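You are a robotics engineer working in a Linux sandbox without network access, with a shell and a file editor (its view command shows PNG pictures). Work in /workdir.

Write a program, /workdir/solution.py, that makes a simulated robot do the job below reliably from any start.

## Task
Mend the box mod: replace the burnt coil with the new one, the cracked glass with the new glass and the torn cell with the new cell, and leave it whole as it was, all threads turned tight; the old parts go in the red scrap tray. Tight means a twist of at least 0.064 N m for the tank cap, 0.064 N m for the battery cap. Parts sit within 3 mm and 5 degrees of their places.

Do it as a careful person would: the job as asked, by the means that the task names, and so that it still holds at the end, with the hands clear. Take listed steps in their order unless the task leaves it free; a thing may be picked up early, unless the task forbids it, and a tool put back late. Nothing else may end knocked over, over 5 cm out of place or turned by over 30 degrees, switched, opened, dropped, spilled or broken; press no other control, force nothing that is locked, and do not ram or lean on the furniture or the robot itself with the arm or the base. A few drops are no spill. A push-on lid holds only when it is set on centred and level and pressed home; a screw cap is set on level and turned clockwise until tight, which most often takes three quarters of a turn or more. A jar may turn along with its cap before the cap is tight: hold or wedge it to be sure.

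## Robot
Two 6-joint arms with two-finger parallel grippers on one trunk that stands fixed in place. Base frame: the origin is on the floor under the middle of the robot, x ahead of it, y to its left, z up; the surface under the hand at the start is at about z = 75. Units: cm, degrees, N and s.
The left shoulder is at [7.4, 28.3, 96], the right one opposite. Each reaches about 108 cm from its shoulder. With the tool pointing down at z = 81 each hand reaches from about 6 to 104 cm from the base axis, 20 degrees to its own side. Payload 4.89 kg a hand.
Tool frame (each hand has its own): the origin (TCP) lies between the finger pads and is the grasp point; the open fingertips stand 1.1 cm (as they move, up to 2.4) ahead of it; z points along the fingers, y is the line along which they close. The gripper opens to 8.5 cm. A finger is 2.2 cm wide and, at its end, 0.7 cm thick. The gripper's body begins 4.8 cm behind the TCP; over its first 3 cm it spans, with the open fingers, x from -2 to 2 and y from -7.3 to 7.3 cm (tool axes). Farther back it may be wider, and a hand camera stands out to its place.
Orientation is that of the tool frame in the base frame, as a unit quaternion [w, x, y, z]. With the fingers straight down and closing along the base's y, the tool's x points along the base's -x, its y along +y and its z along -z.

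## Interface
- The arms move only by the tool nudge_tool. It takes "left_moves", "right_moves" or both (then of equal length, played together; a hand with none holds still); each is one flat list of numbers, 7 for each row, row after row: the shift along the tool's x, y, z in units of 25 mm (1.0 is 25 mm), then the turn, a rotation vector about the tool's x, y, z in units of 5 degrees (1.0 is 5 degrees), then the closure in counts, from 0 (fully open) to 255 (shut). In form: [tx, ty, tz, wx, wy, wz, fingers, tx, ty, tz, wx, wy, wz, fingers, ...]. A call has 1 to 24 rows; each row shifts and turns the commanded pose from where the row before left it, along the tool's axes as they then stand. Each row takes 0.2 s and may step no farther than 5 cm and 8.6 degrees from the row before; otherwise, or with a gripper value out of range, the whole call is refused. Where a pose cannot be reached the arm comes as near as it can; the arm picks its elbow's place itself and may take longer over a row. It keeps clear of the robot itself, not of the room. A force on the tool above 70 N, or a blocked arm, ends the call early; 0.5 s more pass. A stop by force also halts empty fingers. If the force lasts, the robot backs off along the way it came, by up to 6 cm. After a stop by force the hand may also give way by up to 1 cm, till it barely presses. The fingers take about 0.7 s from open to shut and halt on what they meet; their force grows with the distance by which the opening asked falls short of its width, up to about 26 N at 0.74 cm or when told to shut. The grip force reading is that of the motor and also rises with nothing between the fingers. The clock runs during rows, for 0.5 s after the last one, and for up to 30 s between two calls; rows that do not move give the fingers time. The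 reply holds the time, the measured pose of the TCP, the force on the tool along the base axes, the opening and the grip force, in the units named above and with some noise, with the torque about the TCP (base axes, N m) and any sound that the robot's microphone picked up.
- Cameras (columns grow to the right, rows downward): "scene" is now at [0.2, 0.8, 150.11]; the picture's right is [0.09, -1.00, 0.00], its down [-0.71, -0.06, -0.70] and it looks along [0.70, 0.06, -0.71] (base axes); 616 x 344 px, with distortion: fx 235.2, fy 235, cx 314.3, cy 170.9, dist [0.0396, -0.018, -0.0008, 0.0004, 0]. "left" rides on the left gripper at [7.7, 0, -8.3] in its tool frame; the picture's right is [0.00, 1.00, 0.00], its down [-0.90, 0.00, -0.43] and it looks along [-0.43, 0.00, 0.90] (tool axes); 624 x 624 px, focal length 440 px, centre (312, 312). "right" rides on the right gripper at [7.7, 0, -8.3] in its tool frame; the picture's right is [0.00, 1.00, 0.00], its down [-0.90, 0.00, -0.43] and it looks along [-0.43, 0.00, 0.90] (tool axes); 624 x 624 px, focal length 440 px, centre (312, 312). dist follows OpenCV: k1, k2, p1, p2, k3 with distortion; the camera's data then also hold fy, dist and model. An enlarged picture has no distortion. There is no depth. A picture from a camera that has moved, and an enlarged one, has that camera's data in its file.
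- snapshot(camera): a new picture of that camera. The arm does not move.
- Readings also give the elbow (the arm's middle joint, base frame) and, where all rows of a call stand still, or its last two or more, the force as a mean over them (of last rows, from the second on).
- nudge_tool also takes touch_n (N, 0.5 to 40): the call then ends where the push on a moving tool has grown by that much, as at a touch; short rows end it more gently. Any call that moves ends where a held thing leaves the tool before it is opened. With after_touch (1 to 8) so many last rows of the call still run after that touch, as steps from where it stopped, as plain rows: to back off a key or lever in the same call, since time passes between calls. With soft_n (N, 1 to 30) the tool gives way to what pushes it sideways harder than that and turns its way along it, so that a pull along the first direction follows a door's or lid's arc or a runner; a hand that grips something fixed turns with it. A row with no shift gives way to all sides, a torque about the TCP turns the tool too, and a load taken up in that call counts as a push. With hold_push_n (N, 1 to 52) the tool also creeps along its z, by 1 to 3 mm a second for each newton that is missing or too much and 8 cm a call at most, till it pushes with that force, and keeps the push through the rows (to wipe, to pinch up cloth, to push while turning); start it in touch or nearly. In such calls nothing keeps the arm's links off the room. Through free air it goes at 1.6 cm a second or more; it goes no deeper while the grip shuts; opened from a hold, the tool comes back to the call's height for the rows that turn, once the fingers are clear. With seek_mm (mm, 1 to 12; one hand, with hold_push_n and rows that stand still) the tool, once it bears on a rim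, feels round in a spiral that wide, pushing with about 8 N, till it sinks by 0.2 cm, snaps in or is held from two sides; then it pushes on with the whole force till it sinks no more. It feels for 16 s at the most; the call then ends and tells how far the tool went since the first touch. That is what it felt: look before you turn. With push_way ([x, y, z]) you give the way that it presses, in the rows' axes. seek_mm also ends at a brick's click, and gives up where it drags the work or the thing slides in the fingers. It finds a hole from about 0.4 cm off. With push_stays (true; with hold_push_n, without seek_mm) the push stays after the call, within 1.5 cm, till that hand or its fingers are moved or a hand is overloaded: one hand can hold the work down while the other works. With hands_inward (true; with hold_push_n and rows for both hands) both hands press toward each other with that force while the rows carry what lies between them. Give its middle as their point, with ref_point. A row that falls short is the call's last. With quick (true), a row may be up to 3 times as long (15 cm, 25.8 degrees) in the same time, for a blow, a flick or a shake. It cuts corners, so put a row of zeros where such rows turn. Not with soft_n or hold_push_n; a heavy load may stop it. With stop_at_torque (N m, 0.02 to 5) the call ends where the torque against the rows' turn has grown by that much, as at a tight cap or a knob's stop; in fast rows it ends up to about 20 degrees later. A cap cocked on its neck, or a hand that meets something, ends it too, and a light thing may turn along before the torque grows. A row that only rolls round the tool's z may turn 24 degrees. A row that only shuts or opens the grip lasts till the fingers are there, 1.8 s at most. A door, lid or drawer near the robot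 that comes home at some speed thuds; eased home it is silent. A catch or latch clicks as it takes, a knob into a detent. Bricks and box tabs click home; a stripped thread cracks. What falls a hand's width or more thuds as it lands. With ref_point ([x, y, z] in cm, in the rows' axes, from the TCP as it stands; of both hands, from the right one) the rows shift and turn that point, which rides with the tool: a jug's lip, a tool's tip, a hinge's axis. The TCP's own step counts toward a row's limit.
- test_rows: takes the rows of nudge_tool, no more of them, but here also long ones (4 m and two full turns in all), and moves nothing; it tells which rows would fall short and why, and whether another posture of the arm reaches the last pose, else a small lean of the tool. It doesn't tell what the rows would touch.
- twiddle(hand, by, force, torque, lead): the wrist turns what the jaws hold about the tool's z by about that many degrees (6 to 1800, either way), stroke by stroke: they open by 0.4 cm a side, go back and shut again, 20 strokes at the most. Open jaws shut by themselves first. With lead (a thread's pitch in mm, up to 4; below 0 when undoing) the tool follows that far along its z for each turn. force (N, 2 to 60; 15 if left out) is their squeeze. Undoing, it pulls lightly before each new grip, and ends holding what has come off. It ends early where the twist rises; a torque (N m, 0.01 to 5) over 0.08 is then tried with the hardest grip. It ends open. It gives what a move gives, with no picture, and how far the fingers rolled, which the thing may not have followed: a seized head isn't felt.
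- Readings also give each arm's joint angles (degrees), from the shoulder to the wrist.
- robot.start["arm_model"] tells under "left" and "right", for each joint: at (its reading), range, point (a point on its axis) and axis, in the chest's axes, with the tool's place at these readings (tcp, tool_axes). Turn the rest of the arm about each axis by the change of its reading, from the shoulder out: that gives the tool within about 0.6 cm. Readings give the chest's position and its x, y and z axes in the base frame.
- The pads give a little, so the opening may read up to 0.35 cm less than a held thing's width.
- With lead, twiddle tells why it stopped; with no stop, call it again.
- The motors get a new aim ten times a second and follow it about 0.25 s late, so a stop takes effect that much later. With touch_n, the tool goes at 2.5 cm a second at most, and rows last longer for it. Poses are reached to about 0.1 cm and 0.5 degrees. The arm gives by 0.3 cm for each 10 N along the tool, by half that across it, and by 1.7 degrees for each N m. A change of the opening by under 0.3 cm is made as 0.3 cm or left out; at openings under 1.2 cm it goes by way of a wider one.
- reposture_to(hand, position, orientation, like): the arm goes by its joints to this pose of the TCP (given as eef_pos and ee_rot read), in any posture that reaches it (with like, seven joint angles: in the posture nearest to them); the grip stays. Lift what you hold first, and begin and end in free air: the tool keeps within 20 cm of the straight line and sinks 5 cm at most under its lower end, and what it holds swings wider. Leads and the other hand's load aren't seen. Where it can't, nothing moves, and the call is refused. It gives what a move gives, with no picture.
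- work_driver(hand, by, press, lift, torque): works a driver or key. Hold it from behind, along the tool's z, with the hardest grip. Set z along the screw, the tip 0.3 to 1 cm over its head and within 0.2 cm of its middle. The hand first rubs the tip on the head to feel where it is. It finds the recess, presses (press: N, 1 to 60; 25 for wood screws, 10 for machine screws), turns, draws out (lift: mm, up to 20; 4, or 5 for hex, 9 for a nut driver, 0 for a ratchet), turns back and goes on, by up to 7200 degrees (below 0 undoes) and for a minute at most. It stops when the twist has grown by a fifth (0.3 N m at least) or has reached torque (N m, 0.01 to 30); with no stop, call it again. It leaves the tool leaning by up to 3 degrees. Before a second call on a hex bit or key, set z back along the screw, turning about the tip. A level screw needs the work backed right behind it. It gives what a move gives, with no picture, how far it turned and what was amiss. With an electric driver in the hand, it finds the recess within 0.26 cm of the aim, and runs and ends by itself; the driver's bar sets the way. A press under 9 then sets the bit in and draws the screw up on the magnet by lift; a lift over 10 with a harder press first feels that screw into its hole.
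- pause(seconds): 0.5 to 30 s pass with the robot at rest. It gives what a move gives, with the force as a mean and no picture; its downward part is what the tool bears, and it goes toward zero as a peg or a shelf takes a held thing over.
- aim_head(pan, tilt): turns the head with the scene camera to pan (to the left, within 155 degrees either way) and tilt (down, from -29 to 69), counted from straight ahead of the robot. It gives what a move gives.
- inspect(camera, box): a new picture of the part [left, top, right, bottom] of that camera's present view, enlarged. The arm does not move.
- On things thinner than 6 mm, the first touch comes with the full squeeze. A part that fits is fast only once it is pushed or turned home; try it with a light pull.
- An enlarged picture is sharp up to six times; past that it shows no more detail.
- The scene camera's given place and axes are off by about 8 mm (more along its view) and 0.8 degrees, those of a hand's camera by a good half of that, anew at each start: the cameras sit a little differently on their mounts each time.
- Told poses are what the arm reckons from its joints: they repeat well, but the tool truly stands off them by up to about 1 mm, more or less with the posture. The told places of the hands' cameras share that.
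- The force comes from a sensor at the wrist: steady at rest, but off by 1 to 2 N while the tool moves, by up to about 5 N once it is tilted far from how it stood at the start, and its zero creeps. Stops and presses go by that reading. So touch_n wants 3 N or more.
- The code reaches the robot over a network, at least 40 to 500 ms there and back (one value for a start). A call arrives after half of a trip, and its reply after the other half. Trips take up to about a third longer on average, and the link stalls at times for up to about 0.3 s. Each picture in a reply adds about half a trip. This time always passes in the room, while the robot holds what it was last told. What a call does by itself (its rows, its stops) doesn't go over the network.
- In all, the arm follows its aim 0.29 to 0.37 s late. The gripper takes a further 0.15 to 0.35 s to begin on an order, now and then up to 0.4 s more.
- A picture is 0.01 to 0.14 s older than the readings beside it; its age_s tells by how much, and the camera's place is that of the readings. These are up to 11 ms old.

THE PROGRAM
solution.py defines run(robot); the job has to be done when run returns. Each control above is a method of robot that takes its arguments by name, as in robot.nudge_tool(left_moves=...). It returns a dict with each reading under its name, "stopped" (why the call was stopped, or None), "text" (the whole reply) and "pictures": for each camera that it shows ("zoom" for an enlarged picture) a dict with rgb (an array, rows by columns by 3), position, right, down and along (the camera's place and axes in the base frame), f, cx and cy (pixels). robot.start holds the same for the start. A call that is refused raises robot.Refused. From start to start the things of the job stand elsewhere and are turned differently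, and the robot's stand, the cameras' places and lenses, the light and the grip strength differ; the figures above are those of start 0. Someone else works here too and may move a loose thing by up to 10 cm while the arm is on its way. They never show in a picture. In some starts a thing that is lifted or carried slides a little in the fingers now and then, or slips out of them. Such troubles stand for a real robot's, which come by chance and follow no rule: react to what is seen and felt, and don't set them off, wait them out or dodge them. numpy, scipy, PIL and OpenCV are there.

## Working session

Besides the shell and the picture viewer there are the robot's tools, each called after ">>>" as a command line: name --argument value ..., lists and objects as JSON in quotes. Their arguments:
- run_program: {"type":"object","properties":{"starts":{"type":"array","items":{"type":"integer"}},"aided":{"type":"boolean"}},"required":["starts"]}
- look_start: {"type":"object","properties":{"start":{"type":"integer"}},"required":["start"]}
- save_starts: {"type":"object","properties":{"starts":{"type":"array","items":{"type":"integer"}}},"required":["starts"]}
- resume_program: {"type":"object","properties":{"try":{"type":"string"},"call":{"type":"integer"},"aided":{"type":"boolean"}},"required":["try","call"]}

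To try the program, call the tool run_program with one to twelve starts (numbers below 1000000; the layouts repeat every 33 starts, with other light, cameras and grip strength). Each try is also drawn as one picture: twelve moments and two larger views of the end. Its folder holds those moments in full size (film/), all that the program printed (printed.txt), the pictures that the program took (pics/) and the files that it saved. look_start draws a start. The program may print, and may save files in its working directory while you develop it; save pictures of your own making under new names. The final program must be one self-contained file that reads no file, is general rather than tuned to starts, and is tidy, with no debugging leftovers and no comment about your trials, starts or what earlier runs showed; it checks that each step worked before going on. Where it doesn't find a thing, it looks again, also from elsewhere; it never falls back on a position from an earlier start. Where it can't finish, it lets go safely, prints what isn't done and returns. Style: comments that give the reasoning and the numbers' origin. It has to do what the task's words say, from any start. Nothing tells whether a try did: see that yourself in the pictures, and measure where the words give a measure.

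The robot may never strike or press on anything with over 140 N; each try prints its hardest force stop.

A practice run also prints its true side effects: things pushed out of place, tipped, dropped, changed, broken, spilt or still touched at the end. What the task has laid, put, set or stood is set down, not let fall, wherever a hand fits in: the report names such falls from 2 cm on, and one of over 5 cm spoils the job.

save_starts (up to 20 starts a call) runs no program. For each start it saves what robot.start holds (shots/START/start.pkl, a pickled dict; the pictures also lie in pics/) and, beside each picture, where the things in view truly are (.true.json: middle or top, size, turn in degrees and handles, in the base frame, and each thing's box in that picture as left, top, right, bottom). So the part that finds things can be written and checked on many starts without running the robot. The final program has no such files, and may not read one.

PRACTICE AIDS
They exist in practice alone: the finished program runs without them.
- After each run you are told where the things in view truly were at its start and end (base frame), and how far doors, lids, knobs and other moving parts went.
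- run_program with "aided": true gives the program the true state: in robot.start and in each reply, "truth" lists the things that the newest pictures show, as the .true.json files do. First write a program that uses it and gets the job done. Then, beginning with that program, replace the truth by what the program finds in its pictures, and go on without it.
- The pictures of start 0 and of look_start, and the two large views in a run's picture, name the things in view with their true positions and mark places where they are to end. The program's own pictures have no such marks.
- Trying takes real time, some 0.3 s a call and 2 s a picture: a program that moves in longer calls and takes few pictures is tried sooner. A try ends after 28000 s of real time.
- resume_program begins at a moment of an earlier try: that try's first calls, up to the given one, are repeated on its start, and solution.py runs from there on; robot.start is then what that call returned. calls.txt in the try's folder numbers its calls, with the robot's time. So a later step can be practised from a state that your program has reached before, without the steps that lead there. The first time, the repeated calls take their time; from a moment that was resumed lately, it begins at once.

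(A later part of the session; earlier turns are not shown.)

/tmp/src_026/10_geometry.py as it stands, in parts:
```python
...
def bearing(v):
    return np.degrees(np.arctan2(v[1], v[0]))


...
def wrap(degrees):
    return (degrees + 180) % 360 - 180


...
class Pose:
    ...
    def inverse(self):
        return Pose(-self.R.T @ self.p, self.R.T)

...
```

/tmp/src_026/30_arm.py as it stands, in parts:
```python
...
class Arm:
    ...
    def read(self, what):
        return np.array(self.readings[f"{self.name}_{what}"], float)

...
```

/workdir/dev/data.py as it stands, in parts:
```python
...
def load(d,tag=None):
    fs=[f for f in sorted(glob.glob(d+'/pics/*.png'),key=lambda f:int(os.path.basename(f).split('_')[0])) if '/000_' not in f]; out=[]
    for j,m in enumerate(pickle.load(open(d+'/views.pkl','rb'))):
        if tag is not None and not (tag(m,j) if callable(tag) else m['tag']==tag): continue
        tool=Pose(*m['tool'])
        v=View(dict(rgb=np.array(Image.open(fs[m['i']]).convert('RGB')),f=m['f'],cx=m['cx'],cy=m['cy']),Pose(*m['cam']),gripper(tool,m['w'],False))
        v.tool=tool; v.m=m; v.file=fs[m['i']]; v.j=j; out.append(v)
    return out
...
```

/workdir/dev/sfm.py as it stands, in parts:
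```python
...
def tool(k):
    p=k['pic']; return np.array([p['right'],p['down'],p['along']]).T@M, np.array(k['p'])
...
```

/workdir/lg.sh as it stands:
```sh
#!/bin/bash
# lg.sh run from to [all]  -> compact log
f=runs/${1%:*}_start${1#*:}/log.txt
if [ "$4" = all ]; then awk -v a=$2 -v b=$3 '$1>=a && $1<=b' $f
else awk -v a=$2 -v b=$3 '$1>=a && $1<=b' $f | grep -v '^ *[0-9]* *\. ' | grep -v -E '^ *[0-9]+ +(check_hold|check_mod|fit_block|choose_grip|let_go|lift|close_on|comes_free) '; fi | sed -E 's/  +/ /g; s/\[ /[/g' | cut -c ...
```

>>> run_program --starts '[2,4,16,5,6,7,9,10]' --aided true

```text
start 2: the program ran to its end; ended at 1045 s after 553 calls; force stops 0; side effects: none; picture: runs/028_start2/film.png
truly, at the start (base frame, cm): new glass middle [89.9, 19.1, 76.7], turned -165.0 degrees; new cell middle [79.0, 28.8, 78.2], turned -58.0 degrees; new coil middle [78.9, 18.0, 75.6], turned 166.0 degrees; tank cap middle [84.8, 4.7, 88.0], turned -90.0 degrees; battery cap middle [84.8, 0.9, 84.5], turned -90.0 degrees; cracked glass middle [84.8, 4.7, 85.9], turned -90.0 degrees; scrap tray top [86.6, -20.0, 75.7], turned -103.0 degrees; red scrap tray middle [86.6, -20.0, 76.5], turned -103.0 degrees; new parts holder middle [86.0, 24.7, 76.3], turned -94.0 degrees
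truly, at the end (base frame, cm): new glass middle [84.8, 4.7, 85.9], turned -76.0 degrees; new cell middle [84.8, 0.8, 81.8], turned 32.0 degrees; new coil middle [84.8, 4.7, 85.2], turned 151.0 degrees; tank cap middle [84.8, 4.7, 88.0], turned -58.0 degrees; battery cap middle [84.8, 0.9, 84.5], turned 12.0 degrees; cracked glass middle [86.6, -19.7, 77.1], turned 165.0 degrees; torn cell middle [87.2, -16.4, 78.9], turned -165.0 degrees; scrap tray top [86.6, -20.0, 75.7], turned -103.0 degrees
truly, parts that move: puff tester's pump knob slides from 0 (shut) to 78 (open) mm: -0 at the start, -0 to -0 on the way, -0 at the end; blister cover turns from 0 (shut) to 120 (open) degrees: -0 at the start, -0 to -0 on the way, -0 at the end
The tank cap takes 0.15 N m after 716 degrees.
Trying again: the battery cap is not as it was.
The battery cap takes 0.15 N m after 717 degrees.
The mod is mended.
calls 553 pictures 70 time 1045 cpu 65 wall 490

start 4: the program ran to its end; ended at 966 s after 516 calls; force stops 0; side effects: none; picture: runs/028_start4/film.png
truly, at the start (base frame, cm): new glass middle [73.4, 20.4, 76.2], turned -87.0 degrees; new cell middle [74.0, 13.0, 78.2], turned 79.0 degrees; new coil middle [85.2, 20.3, 75.9], turned -33.0 degrees; tank cap middle [79.8, -0.3, 88.0], turned -90.0 degrees; battery cap middle [79.8, -4.1, 84.5], turned -90.0 degrees; cracked glass middle [79.8, -0.3, 85.9], turned -90.0 degrees; scrap tray top [85.0, -18.9, 75.7], turned -90.0 degrees; new parts holder middle [79.8, 17.0, 76.3], turned -90.0 degrees
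truly, at the end (base frame, cm): new glass middle [79.7, -0.3, 85.9], turned -15.0 degrees; new cell middle [79.8, -4.1, 81.8], turned -170.0 degrees; new coil middle [79.8, -0.3, 85.2], turned 103.0 degrees; tank cap middle [79.8, -0.3, 88.0], turned -78.0 degrees; battery cap middle [79.8, -4.1, 84.5], turned -31.0 degrees; burnt coil middle [85.0, -15.3, 77.0], turned -90.0 degrees; cracked glass middle [84.7, -22.3, 77.1], turned -90.0 degrees; torn cell middle [84.9, -18.7, 78.9], turned -165.0 degrees; scrap tray top [85.0, -18.9, 75.7], turned -90.0 degrees
truly, parts that move: puff tester's pump knob slides from 0 (shut) to 78 (open) mm: -0 at the start, -0 to -0 on the way, -0 at the end; blister cover turns from 0 (shut) to 120 (open) degrees: -0 at the start, -0 to -0 on the way, -0 at the end; 12 V socket switch turns from -12 (shut) to 12 (open) degrees: -12 at the start, -12 to -12 on the way, -12 at the end; near tobacco pack's tray slides from 0 (shut) to 78 (open) mm: 0 at the start, 0 to 0 on the way, 0 at the end
The tank cap takes 0.33 N m after 722 degrees.
The battery cap takes 0.20 N m after 721 degrees.
The mod is mended.
calls 516 pictures 64 time 966 cpu 54 wall 446

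start 16: the program ran to its end; ended at 994 s after 562 calls; force stops 0; side effects: none; picture: runs/028_start16/film.png
truly, at the start (base frame, cm): new glass middle [85.8, 15.8, 76.6], turned 35.0 degrees; new cell middle [84.6, 5.3, 78.2], turned 20.0 degrees; new coil middle [91.9, -1.7, 75.9], turned 165.0 degrees; tank cap middle [89.8, -10.3, 88.0], turned -90.0 degrees; battery cap middle [89.8, -14.1, 84.5], turned -90.0 degrees; cracked glass middle [89.8, -10.3, 85.9], turned -90.0 degrees; scrap tray top [92.3, -35.7, 75.7], turned -88.0 degrees; box mod middle [89.8, -12.2, 80.5], turned -90.0 degrees; red scrap tray middle [92.3, -35.7, 76.5], turned -88.0 degrees
truly, at the end (base frame, cm): new glass middle [89.9, -10.3, 85.9], turned 107.0 degrees; new cell middle [89.7, -14.1, 81.8], turned 101.0 degrees; new coil middle [89.8, -10.3, 85.2], turned -109.0 degrees; tank cap middle [89.8, -10.3, 88.0], turned -120.0 degrees; battery cap middle [89.8, -14.1, 84.5], turned -56.0 degrees; burnt coil middle [92.4, -39.2, 77.0], turned -90.0 degrees; cracked glass middle [92.2, -32.1, 77.1], turned -105.0 degrees; torn cell middle [92.2, -35.5, 78.9], turned 180.0 degrees; scrap tray top [92.3, -35.7, 75.7], turned -88.0 degrees
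truly, parts that move: blister cover turns from 0 (shut) to 120 (open) degrees: -0 at the start, -0 to -0 on the way, -0 at the end; near tobacco pack's tray slides from 0 (shut) to 78 (open) mm: 0 at the start, 0 to 0 on the way, 0 at the end
Trying again: the new coil is not in the fingers.
The tank cap takes 0.27 N m after 724 degrees.
The battery cap takes 0.34 N m after 724 degrees.
The mod is mended.
calls 562 pictures 76 time 994 cpu 67 wall 482

start 5: the program ran to its end; ended at 1154 s after 504 calls; force stops 0; side effects: none; picture: runs/028_start5/film.png
truly, at the start (base frame, cm): new glass middle [86.1, 4.7, 76.6], turned -92.0 degrees; new cell middle [74.4, 14.5, 78.2], turned -166.0 degrees; new coil middle [74.3, 24.0, 75.6], turned 103.0 degrees; tank cap middle [79.8, -5.3, 88.0], turned -90.0 degrees; battery cap middle [79.8, -9.1, 84.5], turned -90.0 degrees; cracked glass middle [79.8, -5.3, 85.9], turned -90.0 degrees; scrap tray top [84.4, -29.3, 75.7], turned -128.0 degrees; new parts holder middle [79.8, 12.0, 76.3], turned -90.0 degrees; red scrap tray middle [84.4, -29.3, 76.5], turned -128.0 degrees; box mod middle [79.8, -7.2, 80.5], turned -90.0 degrees
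truly, at the end (base frame, cm): new glass middle [79.8, -5.2, 85.9], turned 72.0 degrees; new cell middle [79.8, -9.0, 81.8], turned -58.0 degrees; new coil middle [79.8, -5.3, 85.2], turned -100.0 degrees; tank cap middle [79.8, -5.3, 88.0], turned -91.0 degrees; battery cap middle [79.8, -9.1, 84.5], turned -31.0 degrees; burnt coil middle [86.6, -26.4, 77.0], turned -165.0 degrees; cracked glass middle [82.3, -32.0, 77.1], turned -150.0 degrees; torn cell middle [84.4, -29.4, 78.9], turned -180.0 degrees; scrap tray top [84.4, -29.3, 75.7], turned -128.0 degrees
truly, parts that move: puff tester's pump knob slides from 0 (shut) to 78 (open) mm: -0 at the start, -0 to -0 on the way, -0 at the end; blister cover turns from 0 (shut) to 120 (open) degrees: -0 at the start, -0 to -0 on the way, -0 at the end; 12 V socket switch turns from -12 (shut) to 12 (open) degrees: -12 at the start, -12 to -12 on the way, -12 at the end; outlet B switch turns from -12 (shut) to 12 (open) degrees: -12 at the start, -12 to -12 on the way, -12 at the end
The tank cap takes 0.19 N m after 719 degrees.
The battery cap takes 0.18 N m after 723 degrees.
The mod is mended.
calls 504 pictures 62 time 1153 cpu 51 wall 497

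start 6: the program ran to its end; ended at 892 s after 500 calls; force stops 0; side effects: none; picture: runs/028_start6/film.png
truly, at the start (base frame, cm): new glass middle [85.5, 3.4, 76.7], turned -43.0 degrees; new cell middle [82.2, -1.4, 78.5], turned -54.0 degrees; new coil middle [85.1, 13.3, 75.9], turned 2.0 degrees; tank cap middle [79.8, -10.3, 88.0], turned -90.0 degrees; battery cap middle [79.8, -14.1, 84.5], turned -90.0 degrees; cracked glass middle [79.8, -10.3, 85.9], turned -90.0 degrees; scrap tray top [83.6, -31.6, 75.7], turned -113.0 degrees; new parts holder middle [79.8, 7.0, 76.3], turned -90.0 degrees; box mod middle [79.8, -12.2, 80.5], turned -90.0 degrees
truly, at the end (base frame, cm): new glass middle [79.8, -10.4, 85.9], turned 43.0 degrees; new cell middle [79.7, -14.1, 81.8], turned 9.0 degrees; new coil middle [79.8, -10.3, 85.2], turned 105.0 degrees; tank cap middle [79.8, -10.3, 88.0], turned -137.0 degrees; battery cap middle [79.8, -14.1, 84.5], turned -66.0 degrees; burnt coil middle [85.0, -28.2, 77.0], turned -171.0 degrees; cracked glass middle [82.1, -34.7, 77.1], turned -105.0 degrees; torn cell middle [83.5, -31.4, 78.9], turned -179.0 degrees; scrap tray top [83.6, -31.6, 75.7], turned -113.0 degrees
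truly, parts that move: 12 V socket switch turns from -12 (shut) to 12 (open) degrees: -12 at the start, -12 to -12 on the way, -12 at the end; outlet B switch turns from -12 (shut) to 12 (open) degrees: -12 at the start, -12 to -12 on the way, -12 at the end; outlet A switch turns from -12 (shut) to 12 (open) degrees: -12 at the start, -12 to -12 on the way, -12 at the end; puff tester's pump knob slides from 0 (shut) to 78 (open) mm: -0 at the start, -0 to -0 on the way, -0 at the end; blister cover turns from 0 (shut) to 120 (open) degrees: -0 at the start, -0 to -0 on the way, -0 at the end; near tobacco pack's tray slides from 0 (shut) to 78 (open) mm: 0 at the start, 0 to 0 on the way, 0 at the end
The tank cap takes 0.20 N m after 724 degrees.
The battery cap takes 0.17 N m after 726 degrees.
The mod is mended.
calls 500 pictures 64 time 892 cpu 76 wall 471

start 7: the program ran to its end; ended at 1270 s after 529 calls; force stops 0; side effects: none; picture: runs/028_start7/film.png
truly, at the start (base frame, cm): new glass middle [83.8, 21.4, 78.1], turned -31.0 degrees; new cell middle [71.3, 20.0, 75.9], turned 83.0 degrees; new coil middle [74.2, 26.9, 75.6], turned -73.0 degrees; tank cap middle [79.8, 9.7, 88.0], turned -90.0 degrees; battery cap middle [79.8, 5.9, 84.5], turned -90.0 degrees; cracked glass middle [79.8, 9.7, 85.9], turned -90.0 degrees; scrap tray top [84.9, -9.2, 75.7], turned -109.0 degrees; new parts holder middle [81.7, 27.1, 76.3], turned -89.0 degrees; box mod middle [79.8, 7.8, 80.5], turned -90.0 degrees; red scrap tray middle [84.9, -9.2, 76.5], turned -109.0 degrees
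truly, at the end (base frame, cm): new glass middle [79.9, 9.7, 85.9], turned 59.0 degrees; new cell middle [79.8, 5.9, 81.8], turned 124.0 degrees; new coil middle [79.8, 9.7, 85.2], turned -99.0 degrees; tank cap middle [79.8, 9.7, 88.0], turned -61.0 degrees; battery cap middle [79.8, 5.9, 84.5], turned -62.0 degrees; burnt coil middle [83.8, -12.8, 77.0], turned -150.0 degrees; cracked glass middle [86.0, -5.8, 77.1], turned -75.0 degrees; torn cell middle [84.8, -9.2, 78.9], turned -166.0 degrees; scrap tray top [84.9, -9.2, 75.7], turned -109.0 degrees
truly, parts that move: puff tester's pump knob slides from 0 (shut) to 78 (open) mm: -0 at the start, -0 to -0 on the way, -0 at the end; blister cover turns from 0 (shut) to 120 (open) degrees: -0 at the start, -0 to -0 on the way, -0 at the end; 12 V socket switch turns from -12 (shut) to 12 (open) degrees: -12 at the start, -12 to -12 on the way, -12 at the end
The tank cap takes 0.17 N m after 724 degrees.
The battery cap takes 0.17 N m after 721 degrees.
The mod is mended.
calls 529 pictures 65 time 1270 cpu 57 wall 526

start 9: the program ran to its end; ended at 1031 s after 603 calls; force stops 0; side effects: none; picture: runs/028_start9/film.png
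truly, at the start (base frame, cm): new glass middle [82.8, 14.1, 78.1], turned 66.0 degrees; new cell middle [90.7, 12.6, 78.5], turned 149.0 degrees; new coil middle [89.3, 1.7, 75.9], turned 85.0 degrees; tank cap middle [84.8, -10.3, 88.0], turned -90.0 degrees; battery cap middle [84.8, -14.1, 84.5], turned -90.0 degrees; cracked glass middle [84.8, -10.3, 85.9], turned -90.0 degrees; scrap tray top [87.4, -29.6, 75.7], turned -109.0 degrees; box mod middle [84.8, -12.2, 80.5], turned -90.0 degrees; red scrap tray middle [87.4, -29.6, 76.5], turned -109.0 degrees; service cradle middle [84.8, -12.2, 77.0], turned -90.0 degrees; new parts holder middle [84.8, 7.0, 76.3], turned -90.0 degrees
truly, at the end (base frame, cm): new glass middle [84.8, -10.3, 85.9], turned 136.0 degrees; new cell middle [84.8, -14.1, 81.8], turned -136.0 degrees; new coil middle [84.8, -10.3, 85.2], turned 160.0 degrees; tank cap middle [84.8, -10.3, 88.0], turned -111.0 degrees; battery cap middle [84.8, -14.1, 84.5], turned -57.0 degrees; burnt coil middle [88.6, -26.0, 77.0], turned -151.0 degrees; cracked glass middle [86.1, -32.8, 77.1], turned -89.0 degrees; torn cell middle [87.3, -29.4, 78.9], turned -180.0 degrees; scrap tray top [87.4, -29.6, 75.7], turned -109.0 degrees
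truly, parts that move: 12 V socket switch turns from -12 (shut) to 12 (open) degrees: -12 at the start, -12 to -12 on the way, -12 at the end; outlet B switch turns from -12 (shut) to 12 (open) degrees: -12 at the start, -12 to -12 on the way, -12 at the end; puff tester's pump knob slides from 0 (shut) to 78 (open) mm: -0 at the start, -0 to -0 on the way, -0 at the end; blister cover turns from 0 (shut) to 120 (open) degrees: -0 at the start, -0 to -0 on the way, -0 at the end
Trying again: the new coil is not in the fingers.
Trying again: the right hand was stopped on its way.
The tank cap takes 0.25 N m after 721 degrees.
Trying again: the torn cell holds fast.
The battery cap takes 0.21 N m after 721 degrees.
The mod is mended.
calls 603 pictures 78 time 1030 cpu 72 wall 498

start 10: the program ran to its end; ended at 943 s after 518 calls; force stops 0; side effects: none; picture: runs/028_start10/film.png
truly, at the start (base frame, cm): new glass middle [90.3, 6.4, 76.7], turned -119.0 degrees; new cell middle [79.0, 18.6, 78.2], turned -40.0 degrees; new coil middle [78.4, 12.5, 75.6], turned -1.0 degrees; tank cap middle [84.8, -5.3, 88.0], turned -90.0 degrees; battery cap middle [84.8, -9.1, 84.5], turned -90.0 degrees; cracked glass middle [84.8, -5.3, 85.9], turned -90.0 degrees; scrap tray top [87.7, -26.1, 75.7], turned -91.0 degrees
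truly, at the end (base frame, cm): new glass middle [84.9, -5.3, 85.9], turned -61.0 degrees; new cell middle [84.8, -9.1, 81.8], turned 20.0 degrees; new coil middle [84.8, -5.3, 85.2], turned 127.0 degrees; tank cap middle [84.8, -5.3, 88.0], turned -137.0 degrees; battery cap middle [84.8, -9.1, 84.5], turned -59.0 degrees; burnt coil middle [87.7, -22.4, 77.0], turned -91.0 degrees; cracked glass middle [87.7, -29.5, 77.1], turned -91.0 degrees; torn cell middle [87.5, -25.9, 78.9], turned -165.0 degrees; scrap tray top [87.7, -26.1, 75.7], turned -91.0 degrees
truly, parts that move: 12 V socket switch turns from -12 (shut) to 12 (open) degrees: -12 at the start, -12 to -12 on the way, -12 at the end; outlet B switch turns from -12 (shut) to 12 (open) degrees: -12 at the start, -12 to -12 on the way, -12 at the end; puff tester's pump knob slides from 0 (shut) to 78 (open) mm: -0 at the start, -0 to -0 on the way, -0 at the end; blister cover turns from 0 (shut) to 120 (open) degrees: -0 at the start, -0 to -0 on the way, -0 at the end
The tank cap takes 0.27 N m after 723 degrees.
The battery cap takes 0.09 N m after 724 degrees.
The mod is mended.
calls 518 pictures 64 time 943 cpu 77 wall 477
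```

```bash
cd /workdir && grep -n -E '!!|TRUTH|thud' runs/028_start9/log.txt | sed -E 's/  +/ /g' | cut -c1-130 | head -50; echo; grep -n -E '!!|thud' runs/028_start16/log.txt runs/028_start2/log.txt | sed -E 's/  +/ /g' | cut -c1-200
```

```text
89: 87 TRUTH tank cap [84.8, -10.3, 88.7] yaw -49.0 tilt 0
93: 89 TRUTH tank cap [84.8, -10.3, 89.8] yaw -49.0 tilt 0
96: 90 TRUTH tank cap [66.8, -20.2, 80.3] yaw 161.0 tilt 0
109: 93 TRUTH tank cap [66.8, -20.2, 78.0] yaw 161.0 tilt 0
111: 94 TRUTH tank cap [66.8, -20.2, 76.9] yaw 161.0 tilt 0
136: 108 TRUTH cracked glass [84.7, -10.4, 87.0] yaw -90.0 tilt 0
140: 110 TRUTH cracked glass [84.8, -10.4, 88.3] yaw -90.0 tilt 0
143: 111 TRUTH cracked glass [86.0, -32.8, 82.1] yaw -90.0 tilt 1
159: 116 TRUTH cracked glass [86.1, -32.7, 78.1] yaw -90.0 tilt 0
161: 117 TRUTH cracked glass [86.1, -32.8, 77.1] yaw -90.0 tilt 1
186: 130 TRUTH burnt coil [84.8, -10.3, 86.4] yaw -90.0 tilt 0
192: 133 TRUTH burnt coil [88.4, -26.0, 82.0] yaw -150.0 tilt 0
208: 138 TRUTH burnt coil [88.6, -26.1, 77.9] yaw -150.0 tilt 1
210: 139 TRUTH burnt coil [88.6, -26.0, 77.0] yaw -150.0 tilt 0
237: 155 !! Mishap('the new coil is not in the fingers')
240: 156 !! Mishap('the right hand was stopped on its way')
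266: 176 TRUTH new coil [89.2, 1.7, 77.9] yaw 85.0 tilt 90
269: 177 TRUTH new coil [70.8, -4.3, 79.4] yaw 62.0 tilt 1
282: 180 TRUTH new coil [70.8, -4.4, 77.1] yaw 62.0 tilt 1
284: 181 TRUTH new coil [70.8, -4.4, 76.3] yaw 62.0 tilt 1
310: 196 TRUTH new coil [70.8, -4.3, 78.3] yaw 62.0 tilt 0
313: 197 TRUTH new coil [84.9, -10.2, 89.1] yaw 137.0 tilt 0
329: 202 TRUTH new coil [84.7, -10.1, 86.2] yaw 136.0 tilt 2
333: 205 TRUTH new coil [84.8, -10.0, 85.4] yaw 146.0 tilt 7
335: 206 TRUTH new coil [84.8, -10.1, 86.3] yaw 145.0 tilt 8
339: 207 TRUTH new coil [70.8, -4.0, 79.1] yaw 145.0 tilt 7
364: 213 TRUTH new coil [70.9, -4.0, 77.0] yaw 85.0 tilt 1
366: 214 TRUTH new coil [70.9, -4.1, 76.3] yaw 85.0 tilt 1
388: 225 TRUTH new coil [70.9, -4.2, 78.4] yaw 85.0 tilt 0
391: 226 TRUTH new coil [84.9, -10.3, 89.1] yaw 160.0 tilt 0
407: 231 TRUTH new coil [84.8, -10.2, 86.4] yaw 160.0 tilt 1
410: 233 TRUTH new coil [84.8, -10.3, 85.3] yaw 160.0 tilt 1
451: 256 TRUTH new glass [82.8, 14.1, 80.1] yaw 62.0 tilt 0
454: 257 TRUTH new glass [70.8, -4.2, 79.4] yaw 61.0 tilt 0
467: 260 TRUTH new glass [70.8, -4.2, 77.4] yaw 62.0 tilt 0
469: 261 TRUTH new glass [70.8, -4.2, 76.4] yaw 62.0 tilt 1
492: 273 TRUTH new glass [70.8, -4.2, 78.4] yaw 61.0 tilt 0
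495: 274 TRUTH new glass [84.7, -10.3, 91.1] yaw 135.0 tilt 1
511: 279 TRUTH new glass [84.9, -10.3, 88.3] yaw 136.0 tilt 0
517: 284 TRUTH new glass [84.8, -10.3, 85.9] yaw 136.0 tilt 0
546: 297 TRUTH tank cap [66.8, -20.2, 78.8] yaw 161.0 tilt 0
549: 298 TRUTH tank cap [84.8, -10.3, 91.7] yaw -124.0 tilt 0
567: 303 TRUTH tank cap [70.7, -4.2, 80.1] yaw 176.0 tilt 0
580: 306 TRUTH tank cap [70.8, -4.2, 78.0] yaw 176.0 tilt 1
582: 307 TRUTH tank cap [70.8, -4.2, 76.9] yaw 176.0 tilt 1
605: 319 TRUTH tank cap [70.9, -4.2, 78.9] yaw 176.0 tilt 0
608: 320 TRUTH tank cap [84.8, -10.2, 92.2] yaw -109.0 tilt 0
624: 325 TRUTH tank cap [84.8, -10.3, 89.6] yaw -109.0 tilt 1
628: 328 TRUTH tank cap [84.8, -10.3, 88.2] yaw -109.0 tilt 0
743: 419 TRUTH battery cap [84.8, -14.1, 85.1] yaw -28.0 tilt 0

runs/028_start16/log.txt:254: 156 . r 16 [86.81, -2.7, 87.65] F [0.6, -1.2, 1.0] Tz 0.09 w 0.0 34.1 STOP the held thing left the tool; the commanded pose is now the heard: thud
runs/028_start16/log.txt:255: 156 !! Mishap('the new coil is not in the fingers')
runs/028_start2/log.txt:798: 450 !! Mishap('the battery cap is not as it was')
```

View /workdir/runs/028_start2/film.png

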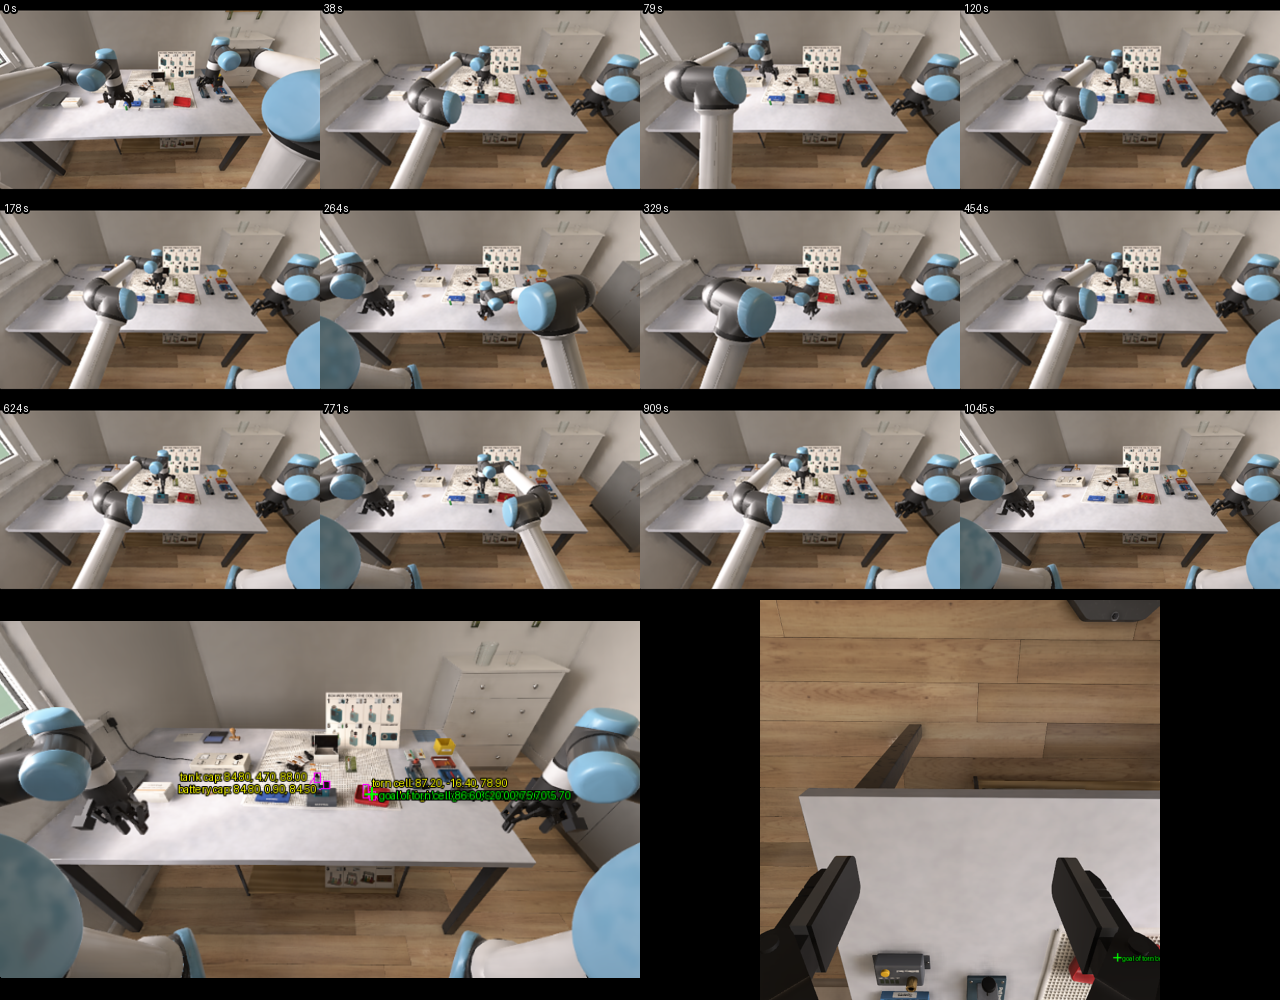

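```bash
cd /workdir && W=190 ./lg.sh 028:9 141 176 all; echo ....; W=190 ./lg.sh 028:9 196 207 all
```

```text
 141 . r 4 [88.61, -26.01, 82.73] F [0.2, -0.1, -0.4] Tz 0.0 w 2.35 0.0 
 141 = let_go P[88.55 -26.04 77.05] z[-0. -0. 1.] 
 141 check_part burnt coil right
 143 fit (v23) found 0.69 moved [0.01 -0. 0.01] paint 1.00
 143 = check_part None P[88.56 -26.04 77.02] z[0. 0. 1.] 
 143 = scrap True 
 143 fit new coil
 143 close_on new coil ()
 143 choose_grip new coil ()
 143 = choose_grip right tilt 52 P[87.89 2.17 78.27] z[0.61 -0.12 -0.79] 
 144 . r 13 [87.75, 2.18, 80.94] F [1.2, 0.4, 0.2] Tz -0.02 w 2.35 0.1 
 145 . r 1 [87.77, 2.16, 80.93] F [1.7, 0.1, 0.0] Tz -0.01 w 2.35 0.0 
 145 check_part new coil right
 147 fit (v24) found 0.85 moved [-0. -0.02 -0. ] paint 0.91
 147 = check_part None P[89.13 1.73 76.01] z[-1. 0.08 -0. ] 
 148 . r 1 touch_=6 [87.76, 2.07, 79.63] F [1.7, 0.2, 0.6] Tz -0.02 w 2.35 0.1 
 149 . r 7 touch_=4 [87.86, 2.02, 78.38] F [1.2, -0.1, 1.0] Tz 0.02 w 2.35 0.3 STOP the force on the tool changed by as much as was asked; the c
 150 . r 1 [87.86, 2.0, 78.6] F [1.2, -0.3, -0.2] Tz 0.02 w 2.35 0.0 
 151 . r 1 [87.75, 1.97, 78.82] F [1.9, 0.8, -0.2] Tz -0.07 w 2.35 0.2 
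 152 . r 1 [87.76, 2.1, 78.57] F [0.6, -0.6, 0.1] Tz 0.08 w 2.35 0.1 
 153 . r 1 [87.76, 2.0, 78.83] F [1.0, -0.2, -0.2] Tz 0.03 w 2.35 0.0 
 154 . r 1 [87.86, 2.09, 78.58] F [1.0, -0.3, 0.2] Tz 0.02 w 2.35 0.0 
 155 . r 1 [87.84, 2.16, 78.95] F [0.2, 0.4, 5.8] Tz -0.02 w 0.0 28.7 
 155 !! Mishap('the new coil is not in the fingers')
 155 find new coil
 156 . r 22 [87.8, 2.05, 85.51] F [1.1, 0.1, -0.1] Tz 0.0 w 0.0 31.5 STOP the held thing left the tool; the commanded pose is now the 
 156 !! Mishap('the right hand was stopped on its way')
 156 find new coil
 157 . r 20 [43.99, -49.96, 103.02] F [0.3, 0.7, -0.2] Tz -0.05 w 0.0 31.2 
 158 . l 18 [83.49, 3.2, 100.13] F [-0.3, 0.1, -0.8] Tz 0.02 w 8.53 0.1 
 160 identify new coil [89.59 1.91 77. ]
 161 . l 4 [85.68, 2.19, 93.1] F [0.1, -0.1, -0.2] Tz 0.0 w 8.53 0.0 
 164 . l 14 [87.42, 6.18, 93.08] F [-0.6, -0.7, -0.2] Tz 0.0 w 8.53 0.2 
 166 fit (v26 v27) found 0.92 moved [-0.01 0.01 0.01] paint 1.00
 166 fit (v26 v27) found 0.59 moved [0.01 -0.02 -0.05] paint 0.90
 166 = identify True P[89.27 1.84 75.94] z[-1. 0.09 -0. ] 
 166 fit new coil
 166 close_on new coil ()
 166 choose_grip new coil ()
 166 = choose_grip left tilt 52 P[87.95 2.38 78.33] z[0.6 -0.19 -0.78] 
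 167 . l 16 [87.96, 2.32, 80.87] F [0.0, -0.4, 1.2] Tz 0.02 w 8.53 0.0 
 168 . l 1 [87.99, 2.33, 80.88] F [0.1, -0.3, 1.3] Tz 0.01 w 2.28 0.0 
 168 check_part new coil left
 170 fit (v28) found 0.99 moved [0.01 0.07 -0. ] paint 1.00
 170 = check_part None P[89.19 1.81 75.94] z[-1. 0.08 0. ] 
 171 . l 1 touch_=6 [87.88, 2.35, 79.71] F [-0.1, -0.5, 0.9] Tz 0.02 w 2.28 0.0 
 172 . l 7 touch_=4 [87.89, 2.34, 78.46] F [0.8, -0.1, 4.0] Tz 0.01 w 2.28 0.1 
 173 . l 1 [87.79, 2.34, 78.54] F [0.5, -0.3, 1.0] Tz 0.0 w 2.28 0.0 
 174 . l 1 [87.88, 2.35, 78.45] F [-0.3, -0.2, 1.2] Tz 0.01 w 2.28 0.0 
 175 . l 1 [87.86, 2.35, 78.45] F [0.2, -0.2, 0.8] Tz -0.01 w 1.12 39.0 
 175 = close_on None held [0.5 0. 2.84] 
 175 lift new coil 2.00
 176 TRUTH new coil [89.2, 1.7, 77.9] yaw 85.0 tilt 90
 176 . l 6 touch_=15 [87.86, 2.35, 80.48] F [-0.1, -0.5, 0.0] Tz 0.0 w 1.12 39.0 
 176 set_down new coil ()
....
 196 TRUTH new coil [70.8, -4.3, 78.3] yaw 62.0 tilt 0
 196 . r 6 touch_=15 [70.76, -4.37, 80.81] F [0.8, 1.0, -0.9] Tz -0.02 w 1.19 39.0 
 196 lower_onto_mod new coil
 197 TRUTH new coil [84.9, -10.2, 89.1] yaw 137.0 tilt 0
 197 . r 13 [84.87, -10.35, 91.67] F [-0.7, 0.4, -1.0] Tz -0.02 w 1.19 38.8 
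 199 check_mod v31
 199 fit (v31) found 0.64 moved [-0.01 -0.03 0. ] 
 199 = check_mod None [84.82 -12.19 75. ] yaw -0.0 
 199 check_hold new coil
 201 fit (v32) found 0.72 moved [0. -0.07 0.15] paint 0.97
 201 fit (v32) found 0.70 moved [0. -0.13 0.2 ] paint 0.97
 201 fit (v32) found 0.52 moved [0. -0.02 0. ] paint 0.99
 201 fit (v32) found 0.80 moved [-0. 0.03 -0.09] paint 0.96
 201 fit (v32) found 0.75 moved [0. -0.01 0.12] paint 0.97
 201 fit (v32) found 0.48 moved [-0. 0.02 -0.03] paint 0.50
 201 fit (v32) found 0.48 moved [0. 0. 0.03] paint 0.50
 201 fit (v32) found 0.56 moved [0. -0.04 0.04] paint 0.50
 201 fit (v32) found 0.50 moved [0. -0.02 0.02] paint 0.32
 201 = check_hold None held [0.11 0. 2.21] tilt 1.7 
 202 TRUTH new coil [84.7, -10.1, 86.2] yaw 136.0 tilt 2
 202 . r 6 touch_=5 [84.76, -10.13, 88.78] F [-0.3, 0.7, 1.0] Tz -0.01 w 1.19 39.1 
 203 . r 1 [84.84, -10.14, 88.96] F [-0.4, 1.6, -0.4] Tz -0.02 w 1.19 39.3 
 204 . r 17 touch_=3 [84.87, -10.11, 88.75] F [0.2, 0.0, 0.2] Tz 0.0 w 1.19 39.1 STOP the force on the tool changed by as much as was asked; the c
 205 TRUTH new coil [84.8, -10.0, 85.4] yaw 146.0 tilt 7
 205 . r 3 hold_p=7 seek_m=3 [84.75, -10.02, 87.84] F [0.0, 0.1, 0.9] Tz 0.02 w 1.16 38.9 STOP it sank and bears again, or is held from two sides; the comm the right tool went since the firs
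 206 TRUTH new coil [84.8, -10.1, 86.3] yaw 145.0 tilt 8
 206 . r 3 [84.83, -10.1, 88.73] F [-0.6, 0.8, -0.4] Tz 0.01 w 1.16 38.1 
 206 = lower_onto_mod False 
 206 set_down new coil ()
 207 TRUTH new coil [70.8, -4.0, 79.1] yaw 145.0 tilt 7
 207 . r 8 [70.8, -4.02, 81.51] F [-1.0, 0.8, 0.3] Tz 0.01 w 1.16 38.5 
 207 check_hold new coil
```

```bash
cd /workdir && n=$(grep 'holds fast' runs/028_start9/log.txt | awk '{print $1}'); W=170 ./lg.sh 028:9 $((n-12)) $((n+16)) all; echo ....; tac runs/028_start10/log.txt | grep -m1 -B32 -A3 'tighten battery' | tac | sed -E 's/  +/ /g' | cut -c1-150 | head -30; grep -h 'truth\|TRUTH burnt' runs/028_start2/log.txt | tail -2
```

```text
 428 . r 4 [66.84, -20.21, 81.52] F [-0.1, 1.3, -0.4] Tz -0.02 w 3.81 0.0 
 428 = let_go P[66.79 -20.25 76.12] z[0. 0. 1.] 
 428 = set_aside True 
 428 scrap torn cell
 428 close_on torn cell ()
 428 choose_grip torn cell ()
 428 = choose_grip right tilt 0 P[84.79 -14.09 86.32] z[0. 0. -1.] 
 429 . r 13 [84.81, -14.11, 89.05] F [-0.2, 1.7, 1.0] Tz -0.01 w 3.81 0.0 
 430 . r 1 [84.82, -14.1, 89.05] F [-0.2, 1.1, 1.0] Tz -0.01 w 2.89 0.1 
 432 check_mod v55
 432 fit (v55) found 0.41 moved [0.02 -0.02 0. ] 
 432 = check_mod None [84.76 -12.19 75. ] yaw -0.2 
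 433 . r 1 touch_=6 [84.71, -14.12, 87.68] F [-0.5, 0.9, 0.3] Tz 0.0 w 2.89 0.1 
 434 . r 7 touch_=4 [84.8, -14.05, 86.38] F [0.6, 0.6, 0.4] Tz 0.01 w 2.89 0.0 
 435 . r 1 [84.72, -14.09, 86.56] F [0.8, 0.7, 0.0] Tz 0.01 w 2.89 0.1 
 436 . r 1 [84.75, -14.11, 86.39] F [0.4, 1.1, -0.2] Tz 0.0 w 2.92 0.1 
 437 . r 1 [84.76, -14.1, 86.39] F [0.3, 1.1, 0.0] Tz 0.0 w 1.8 38.9 
 437 = close_on None held [-0.03 0. 4.54] 
 437 comes_free right 1.20
 438 TRUTH torn cell [84.8, -14.1, 83.0] yaw -90.0 tilt 0
 438 . r 9 touch_=15 [84.74, -14.11, 87.56] F [0.4, 1.5, -1.3] Tz -0.04 w 1.8 38.2 
 440 TRUTH torn cell [84.8, -14.1, 81.8] yaw -90.0 tilt 0
 440 . r 8 touch_=8 [84.78, -14.12, 86.4] F [0.1, 1.0, 0.9] Tz 0.01 w 1.8 38.5 
 440 = comes_free False 
 440 !! Mishap('the torn cell holds fast')
 440 let_go torn cell
 441 . r 1 [84.79, -14.12, 86.4] F [0.3, 1.1, 0.0] Tz 0.0 w 2.89 0.0 
 442 . r 4 [84.78, -14.13, 89.45] F [0.3, 0.8, -0.3] Tz -0.02 w 2.89 0.0 
 442 = let_go P[84.79 -14.1 81.86] z[-0. 0. 1.] 
 442 scrap torn cell
 442 close_on torn cell ()
 442 choose_grip torn cell ()
 442 = choose_grip right tilt 0 P[84.75 -14.09 86.32] z[0. 0. -1.] 
 443 . r 3 [84.77, -14.04, 89.0] F [0.2, 0.8, 0.3] Tz 0.0 w 2.89 0.1 
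 444 . r 1 [84.77, -14.04, 89.0] F [0.0, 1.0, 0.4] Tz -0.01 w 2.89 0.1 
 446 check_mod v56
 446 fit (v56) found 0.40 moved [-0.01 0.04 0. ] 
 446 = check_mod None [84.77 -12.21 75. ] yaw -0.3 
 447 . r 1 touch_=6 [84.78, -14.17, 87.67] F [0.0, 0.9, 0.3] Tz -0.02 w 2.89 0.0 
 448 . r 7 touch_=4 [84.76, -14.05, 86.36] F [0.1, 0.4, 0.6] Tz -0.03 w 2.89 0.0 
 449 . r 1 [84.73, -14.13, 86.56] F [-0.1, 0.8, 0.1] Tz 0.01 w 2.89 0.1 
 450 . r 1 [84.75, -14.1, 86.4] F [0.1, 1.1, 0.4] Tz -0.02 w 2.89 0.2 
 451 . r 1 [84.77, -14.09, 86.43] F [0.3, 0.9, 0.8] Tz -0.02 w 1.8 38.7 
 451 = close_on None held [0.01 -0. 4.55] 
 451 comes_free right 1.20
 452 TRUTH torn cell [84.7, -14.1, 83.0] yaw -90.0 tilt 0
 452 . r 9 touch_=15 [84.74, -14.11, 87.55] F [0.3, 0.6, -0.9] Tz -0.02 w 1.8 38.5 
 453 = comes_free True 
 453 lift torn cell 4.40
 454 TRUTH torn cell [84.7, -14.1, 87.5] yaw -90.0 tilt 0
 454 . r 12 touch_=15 [84.74, -14.1, 92.04] F [-0.2, 1.3, -1.2] Tz -0.04 w 1.8 39.5 
 454 set_down torn cell ()
 455 TRUTH torn cell [87.5, -29.5, 83.9] yaw -180.0 tilt 0
 455 . r 15 [87.47, -29.52, 88.51] F [-0.2, 0.8, 0.0] Tz 0.01 w 1.8 39.1 
....
 493 . r 9 [84.77, -9.04, 86.22] F [-0.9, 0.1, -0.1] Tz 0.01 w 3.47 0.0 
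 494 . r 1 [84.76, -9.05, 86.24] F [-1.2, -0.3, 0.0] Tz 0.02 w 2.67 34.1 
 495 . r 10 hold_p=3 stop_a=0.085 [84.76, -9.05, 86.23] F [-0.4, 0.0, 0.4] Tz -0.08 w 2.64 34.1 STOP the torque grew by the amount asked; the commande
 495 tighten battery cap 125.41
 496 . r 1 [84.76, -9.05, 86.23] F [-0.8, -0.2, 0.1] Tz 0.02 w 3.56 0.1 
 497 . r 1 [84.77, -9.05, 86.35] F [-1.5, -0.4, -0.3] Tz 0.0 w 3.56 0.1 
 498 . r 1 [84.77, -9.05, 86.35] F [-1.3, -0.4, -0.1] Tz 0.0 w 2.73 33.6 
 500 . r 2 [84.75, -9.04, 86.35] F [-1.6, 0.1, -0.3] Tz 0.1 w 2.73 34.1 
 501 . r 2 [84.74, -9.04, 86.35] F [-1.1, 0.3, -0.3] Tz 0.12 w 2.73 33.6 
 502 . r 2 [84.74, -9.05, 86.35] F [-0.6, 0.0, -0.1] Tz 0.12 w 2.67 33.6 
 503 . r 2 [84.75, -9.04, 86.35] F [-1.1, 0.1, -0.6] Tz 0.09 w 2.67 34.1 
 503 = tighten True 
 503 = screw True 
 503 let_go battery cap
 504 . r 1 [84.75, -9.05, 86.35] F [-0.9, -0.2, -0.4] Tz 0.0 w 3.75 0.0 
 505 . r 4 [84.76, -9.05, 89.65] F [-1.0, 0.0, -0.6] Tz 0.01 w 3.75 0.0 
 505 = let_go P[84.75 -9.02 84.26] z[-0. -0. 1.] 
 505 height_on_mod battery cap right
 507 check_mod v55
 507 fit (v55) found 0.55 moved [-0.01 0.05 0. ] 
 507 = check_mod None [84.76 -7.13 74.82] yaw -0.0 
 507 fit (v55) found 0.79 moved [-0.01 0.01 0.02] paint 0.89
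 507 = height_on_mod -0.02 
 507 = fit True 
 507 check_tray cracked glass
 507 scrap cracked glass
 507 = scrap True 
 507 check_part cracked glass
 508 . r 16 [84.31, -29.41, 94.19] F [-1.0, 0.3, 0.1] Tz 0.01 w 3.75 0.1 
 509 . r 1 [84.31, -29.39, 94.17] F [-0.9, 0.2, 0.1] Tz 0.02 w 8.49 0.0 
 189    TRUTH burnt coil [85.8, -23.3, 78.0] yaw -179.0 tilt 0
 190    TRUTH burnt coil [85.8, -23.3, 77.0] yaw -179.0 tilt 0
```

```bash
cd /workdir && export OMP_NUM_THREADS=1 OPENBLAS_NUM_THREADS=1; cat dev/t_slide.py; cat > dev/t_holds.py <<'EOF'
# for each check_hold view: prior, estimate and truth of the hold
import glob,pickle,sys,re
exec(''.join(open(f).read() for f in sorted(glob.glob('src/[1234]*.py'))))
np.set_printoptions(precision=2,suppress=True,linewidth=200,floatmode='fixed',sign=' ')
def tilt_of(h): return bearing([-h.z[2],h.z[0]])
def holds(runs):
  for d in sorted(sum((glob.glob('runs/%s_*'%a) for a in runs),[])):
    V=pickle.load(open(d+'/views.pkl','rb'))
    for j,m in enumerate(V):
        if len(m['fits'])==9:
            n,held=[(n,p[2]) for n,p in m['parts'].items() if p[2]][0]; tool=Pose(*m['tool']); t=m['truth'][n]
            est=[l for l in open(d+'/log.txt') if '= check_hold' in l and int(l.split()[0])==m['n']][0]
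            e=[float(x) for x in re.findall(r'-?\d+\.\d*',est.split('held')[1])]
            yield d[5:],j,n,Pose(*held),e,tool.inverse()@np.array(t[0]),t[2],np.degrees(np.arccos((tool@Pose(*held)).z[2])),m
if __name__=='__main__':
  for d,j,n,h,e,t,tt,pt,m in holds(sys.argv[1:]):
    if abs(e[0]-h.p[0])>.1 or abs(e[2]-h.p[2])>.13 or abs(wrap(e[3]-tilt_of(h)))>3 or np.linalg.norm(t-h.p)>.25 or abs(tt-pt)>4:
        print(d,j,n.ljust(13),'tilt%4.0f'%tilt_of(h),'est-prior',np.array([e[0]-h.p[0],e[2]-h.p[2]]),'%5.1f'%wrap(e[3]-tilt_of(h)),'true-prior',t-h.p,'%4.0f'%(tt-pt))
  print(len(list(holds(sys.argv[1:]))))
EOF
python3 dev/t_holds.py 028
```

```text
# true in-hand position over each carry
import glob,pickle,sys,numpy as np
np.set_printoptions(precision=1,suppress=True,linewidth=200)
for d in sorted(sum((glob.glob('runs/%s_*'%a) for a in sys.argv[1:]),[])):
    V=pickle.load(open(d+'/views.pkl','rb')); prev={}
    for j,m in enumerate(V):
        for n,(seated,pose,held) in m['parts'].items():
            if not held: prev.pop(n,None); continue
            if n not in m['truth']: continue
            c,yaw,tilt=m['truth'][n]; p,R=m['tool']; q=R.T@(np.array(c)-p)
            if n not in prev: prev[n]=held
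            h=prev[n]; ax=R@h[1][:,2]; t0=np.degrees(np.arccos(np.clip(ax[2],-1,1)))
            e=q-h[0]; dt=abs(tilt-t0)
            if np.abs(e[[0,2]]).max()>.22 or dt>4: print(d[5:],j,m['tag'],'true-initial',e,'tilt',tilt,'expected %.0f'%t0)
028_start10 15 tank cap      tilt   0 est-prior [ 0.04 -0.37]   1.4 true-prior [-0.02 -0.02 -0.42]   -0
028_start10 25 new coil      tilt -40 est-prior [-0.06  0.06]   1.1 true-prior [-0.28 -0.06  0.01]    1
028_start10 47 new cell      tilt  -0 est-prior [-0.40  0.72]   5.7 true-prior [-0.10  0.02 -0.07]    1
028_start10 50 new cell      tilt   0 est-prior [-0.00  0.02]  -0.1 true-prior [ 0.14 -0.10 -0.25]    1
028_start16 57 new cell      tilt   0 est-prior [-0.15  0.27]  -0.3 true-prior [-0.09  0.00  0.03]   -0
028_start2 15 tank cap      tilt   0 est-prior [-0.04 -0.09]  -0.2 true-prior [ 0.11  0.08 -0.23]   -0
028_start2 31 new coil      tilt  52 est-prior [ 0.07 -0.14]  -0.2 true-prior [-0.04  0.04 -0.09]    1
028_start4 15 tank cap      tilt  -0 est-prior [ 0.03 -0.14]   1.7 true-prior [-0.02  0.03 -0.06]   -0
028_start4 36 new glass     tilt  -0 est-prior [ 0.03 -0.25]   0.0 true-prior [ 0.02 -0.03 -0.26]   -0
028_start4 50 new cell      tilt  -0 est-prior [-0.04  0.31]  -0.1 true-prior [ 0.03 -0.02  0.24]   -0
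028_start5 15 tank cap      tilt  -0 est-prior [-0.12 -0.07]   0.2 true-prior [-0.00 -0.08 -0.19]   -0
028_start5 25 new coil      tilt  52 est-prior [-0.14  0.06]  -0.5 true-prior [-0.16  0.02  0.09]    1
028_start5 31 new glass     tilt  52 est-prior [-0.03  0.07]  -0.1 true-prior [-0.05 -0.01  0.11]  180
028_start5 34 new glass     tilt   0 est-prior [-0.03 -0.01]   0.1 true-prior [-0.03 -0.05  0.01]  180
028_start5 44 torn cell     tilt   0 est-prior [-0.11  0.09]  -0.1 true-prior [-0.06 -0.13  0.09]    1
028_start6 32 new coil      tilt  -0 est-prior [ 0.14 -0.25]   1.3 true-prior [ 0.03 -0.02  0.04]    1
028_start6 50 new cell      tilt  -0 est-prior [-0.10  0.16]  -0.2 true-prior [ 0.09 -0.03 -0.00]    1
028_start7 15 tank cap      tilt   0 est-prior [ 0.04 -0.24]   1.5 true-prior [-0.02 -0.03 -0.10]   -0
028_start9 32 new coil      tilt   0 est-prior [ 0.18 -0.31]   1.5 true-prior [-0.07 -0.03 -0.02]   -0
028_start9 33 new coil      tilt   2 est-prior [-0.03  0.05]  -6.2 true-prior [-0.21 -0.01  0.20]    7
028_start9 37 new coil      tilt   0 est-prior [ 0.07 -0.13]   0.8 true-prior [-0.08 -0.02  0.04]   -0
028_start9 47 tank cap      tilt   0 est-prior [-0.01  0.46]  -0.3 true-prior [ 0.03  0.01  0.44]   -0
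028_start9 58 torn cell     tilt   0 est-prior [-0.14  0.22]  -0.3 true-prior [-0.02  0.01  0.06]   -0
111
```

```bash
cd /workdir && export OMP_NUM_THREADS=1 OPENBLAS_NUM_THREADS=1; python3 dev/t_slide.py 025 026 028 | grep -v "tilt 18[01]" | cut -c1-120; grep -h "= find_mod" runs/02[5678]_*/log.txt | awk '{print $(NF-2)}' | tr '\n' ' '
```

```text
025_start2 15 lift tank cap true-initial [-0.1 -0.1 -0.2] tilt 0 expected 0
026_start0 45 set_down battery cap true-initial [-0.   0.   0.2] tilt 0 expected 1
026_start17 67 lower_onto_mod new cell true-initial [-0.   0.   0.2] tilt 1 expected 0
026_start3 28 set_down new coil true-initial [0.1 0.  0.4] tilt 12 expected 1
026_start3 29 set_down new coil true-initial [-0.1 -0.   0.5] tilt 2 expected 15
026_start4 44 set_down new glass true-initial [ 0.1 -0.  -0.1] tilt 0 expected 180
026_start4 70 lift battery cap true-initial [-0.  -0.  -0.2] tilt 0 expected 180
026_start4 71 set_down battery cap true-initial [ 0.   0.  -0.1] tilt 1 expected 179
026_start8 21 lift tank cap true-initial [ 0.1  0.  -0.2] tilt 0 expected 0
026_start8 22 set_down tank cap true-initial [ 0.1  0.  -0.2] tilt 0 expected 0
028_start10 15 set_down tank cap true-initial [-0.  -0.  -0.4] tilt 0 expected 0
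028_start10 25 set_down new coil true-initial [-0.3 -0.1  0. ] tilt 1 expected 0
028_start10 49 lower_onto_mod new cell true-initial [ 0.1 -0.1 -0.3] tilt 1 expected 0
028_start10 50 lower_onto_mod new cell true-initial [ 0.1 -0.1 -0.3] tilt 1 expected 0
028_start2 15 set_down tank cap true-initial [ 0.1  0.1 -0.2] tilt 0 expected 0
028_start4 35 lower_onto_mod new glass true-initial [ 0.  -0.  -0.3] tilt 0 expected 0
028_start4 36 lower_onto_mod new glass true-initial [ 0.  -0.  -0.3] tilt 0 expected 0
028_start4 49 lower_onto_mod new cell true-initial [ 0.  -0.   0.2] tilt 0 expected 0
028_start4 50 lower_onto_mod new cell true-initial [ 0.  -0.   0.2] tilt 0 expected 0
028_start9 33 set_down new coil true-initial [-0.  -0.  -0.1] tilt 7 expected 1
028_start9 46 lower_onto_mod tank cap true-initial [0.  0.  0.4] tilt 0 expected 0
028_start9 47 lower_onto_mod tank cap true-initial [0.  0.  0.4] tilt 0 expected 0
028_start9 48 set_down tank cap true-initial [0.  0.  0.4] tilt 0 expected 0
75.04] 75.01] 75.12] 74.99] 75.05] ] 75.08] 75.14] 74.98] 74.98] 75.04] 75.04] 74.93] 74.99] yaw 75.09] 74.99] 75.02] 75.08] yaw ] ] 
```

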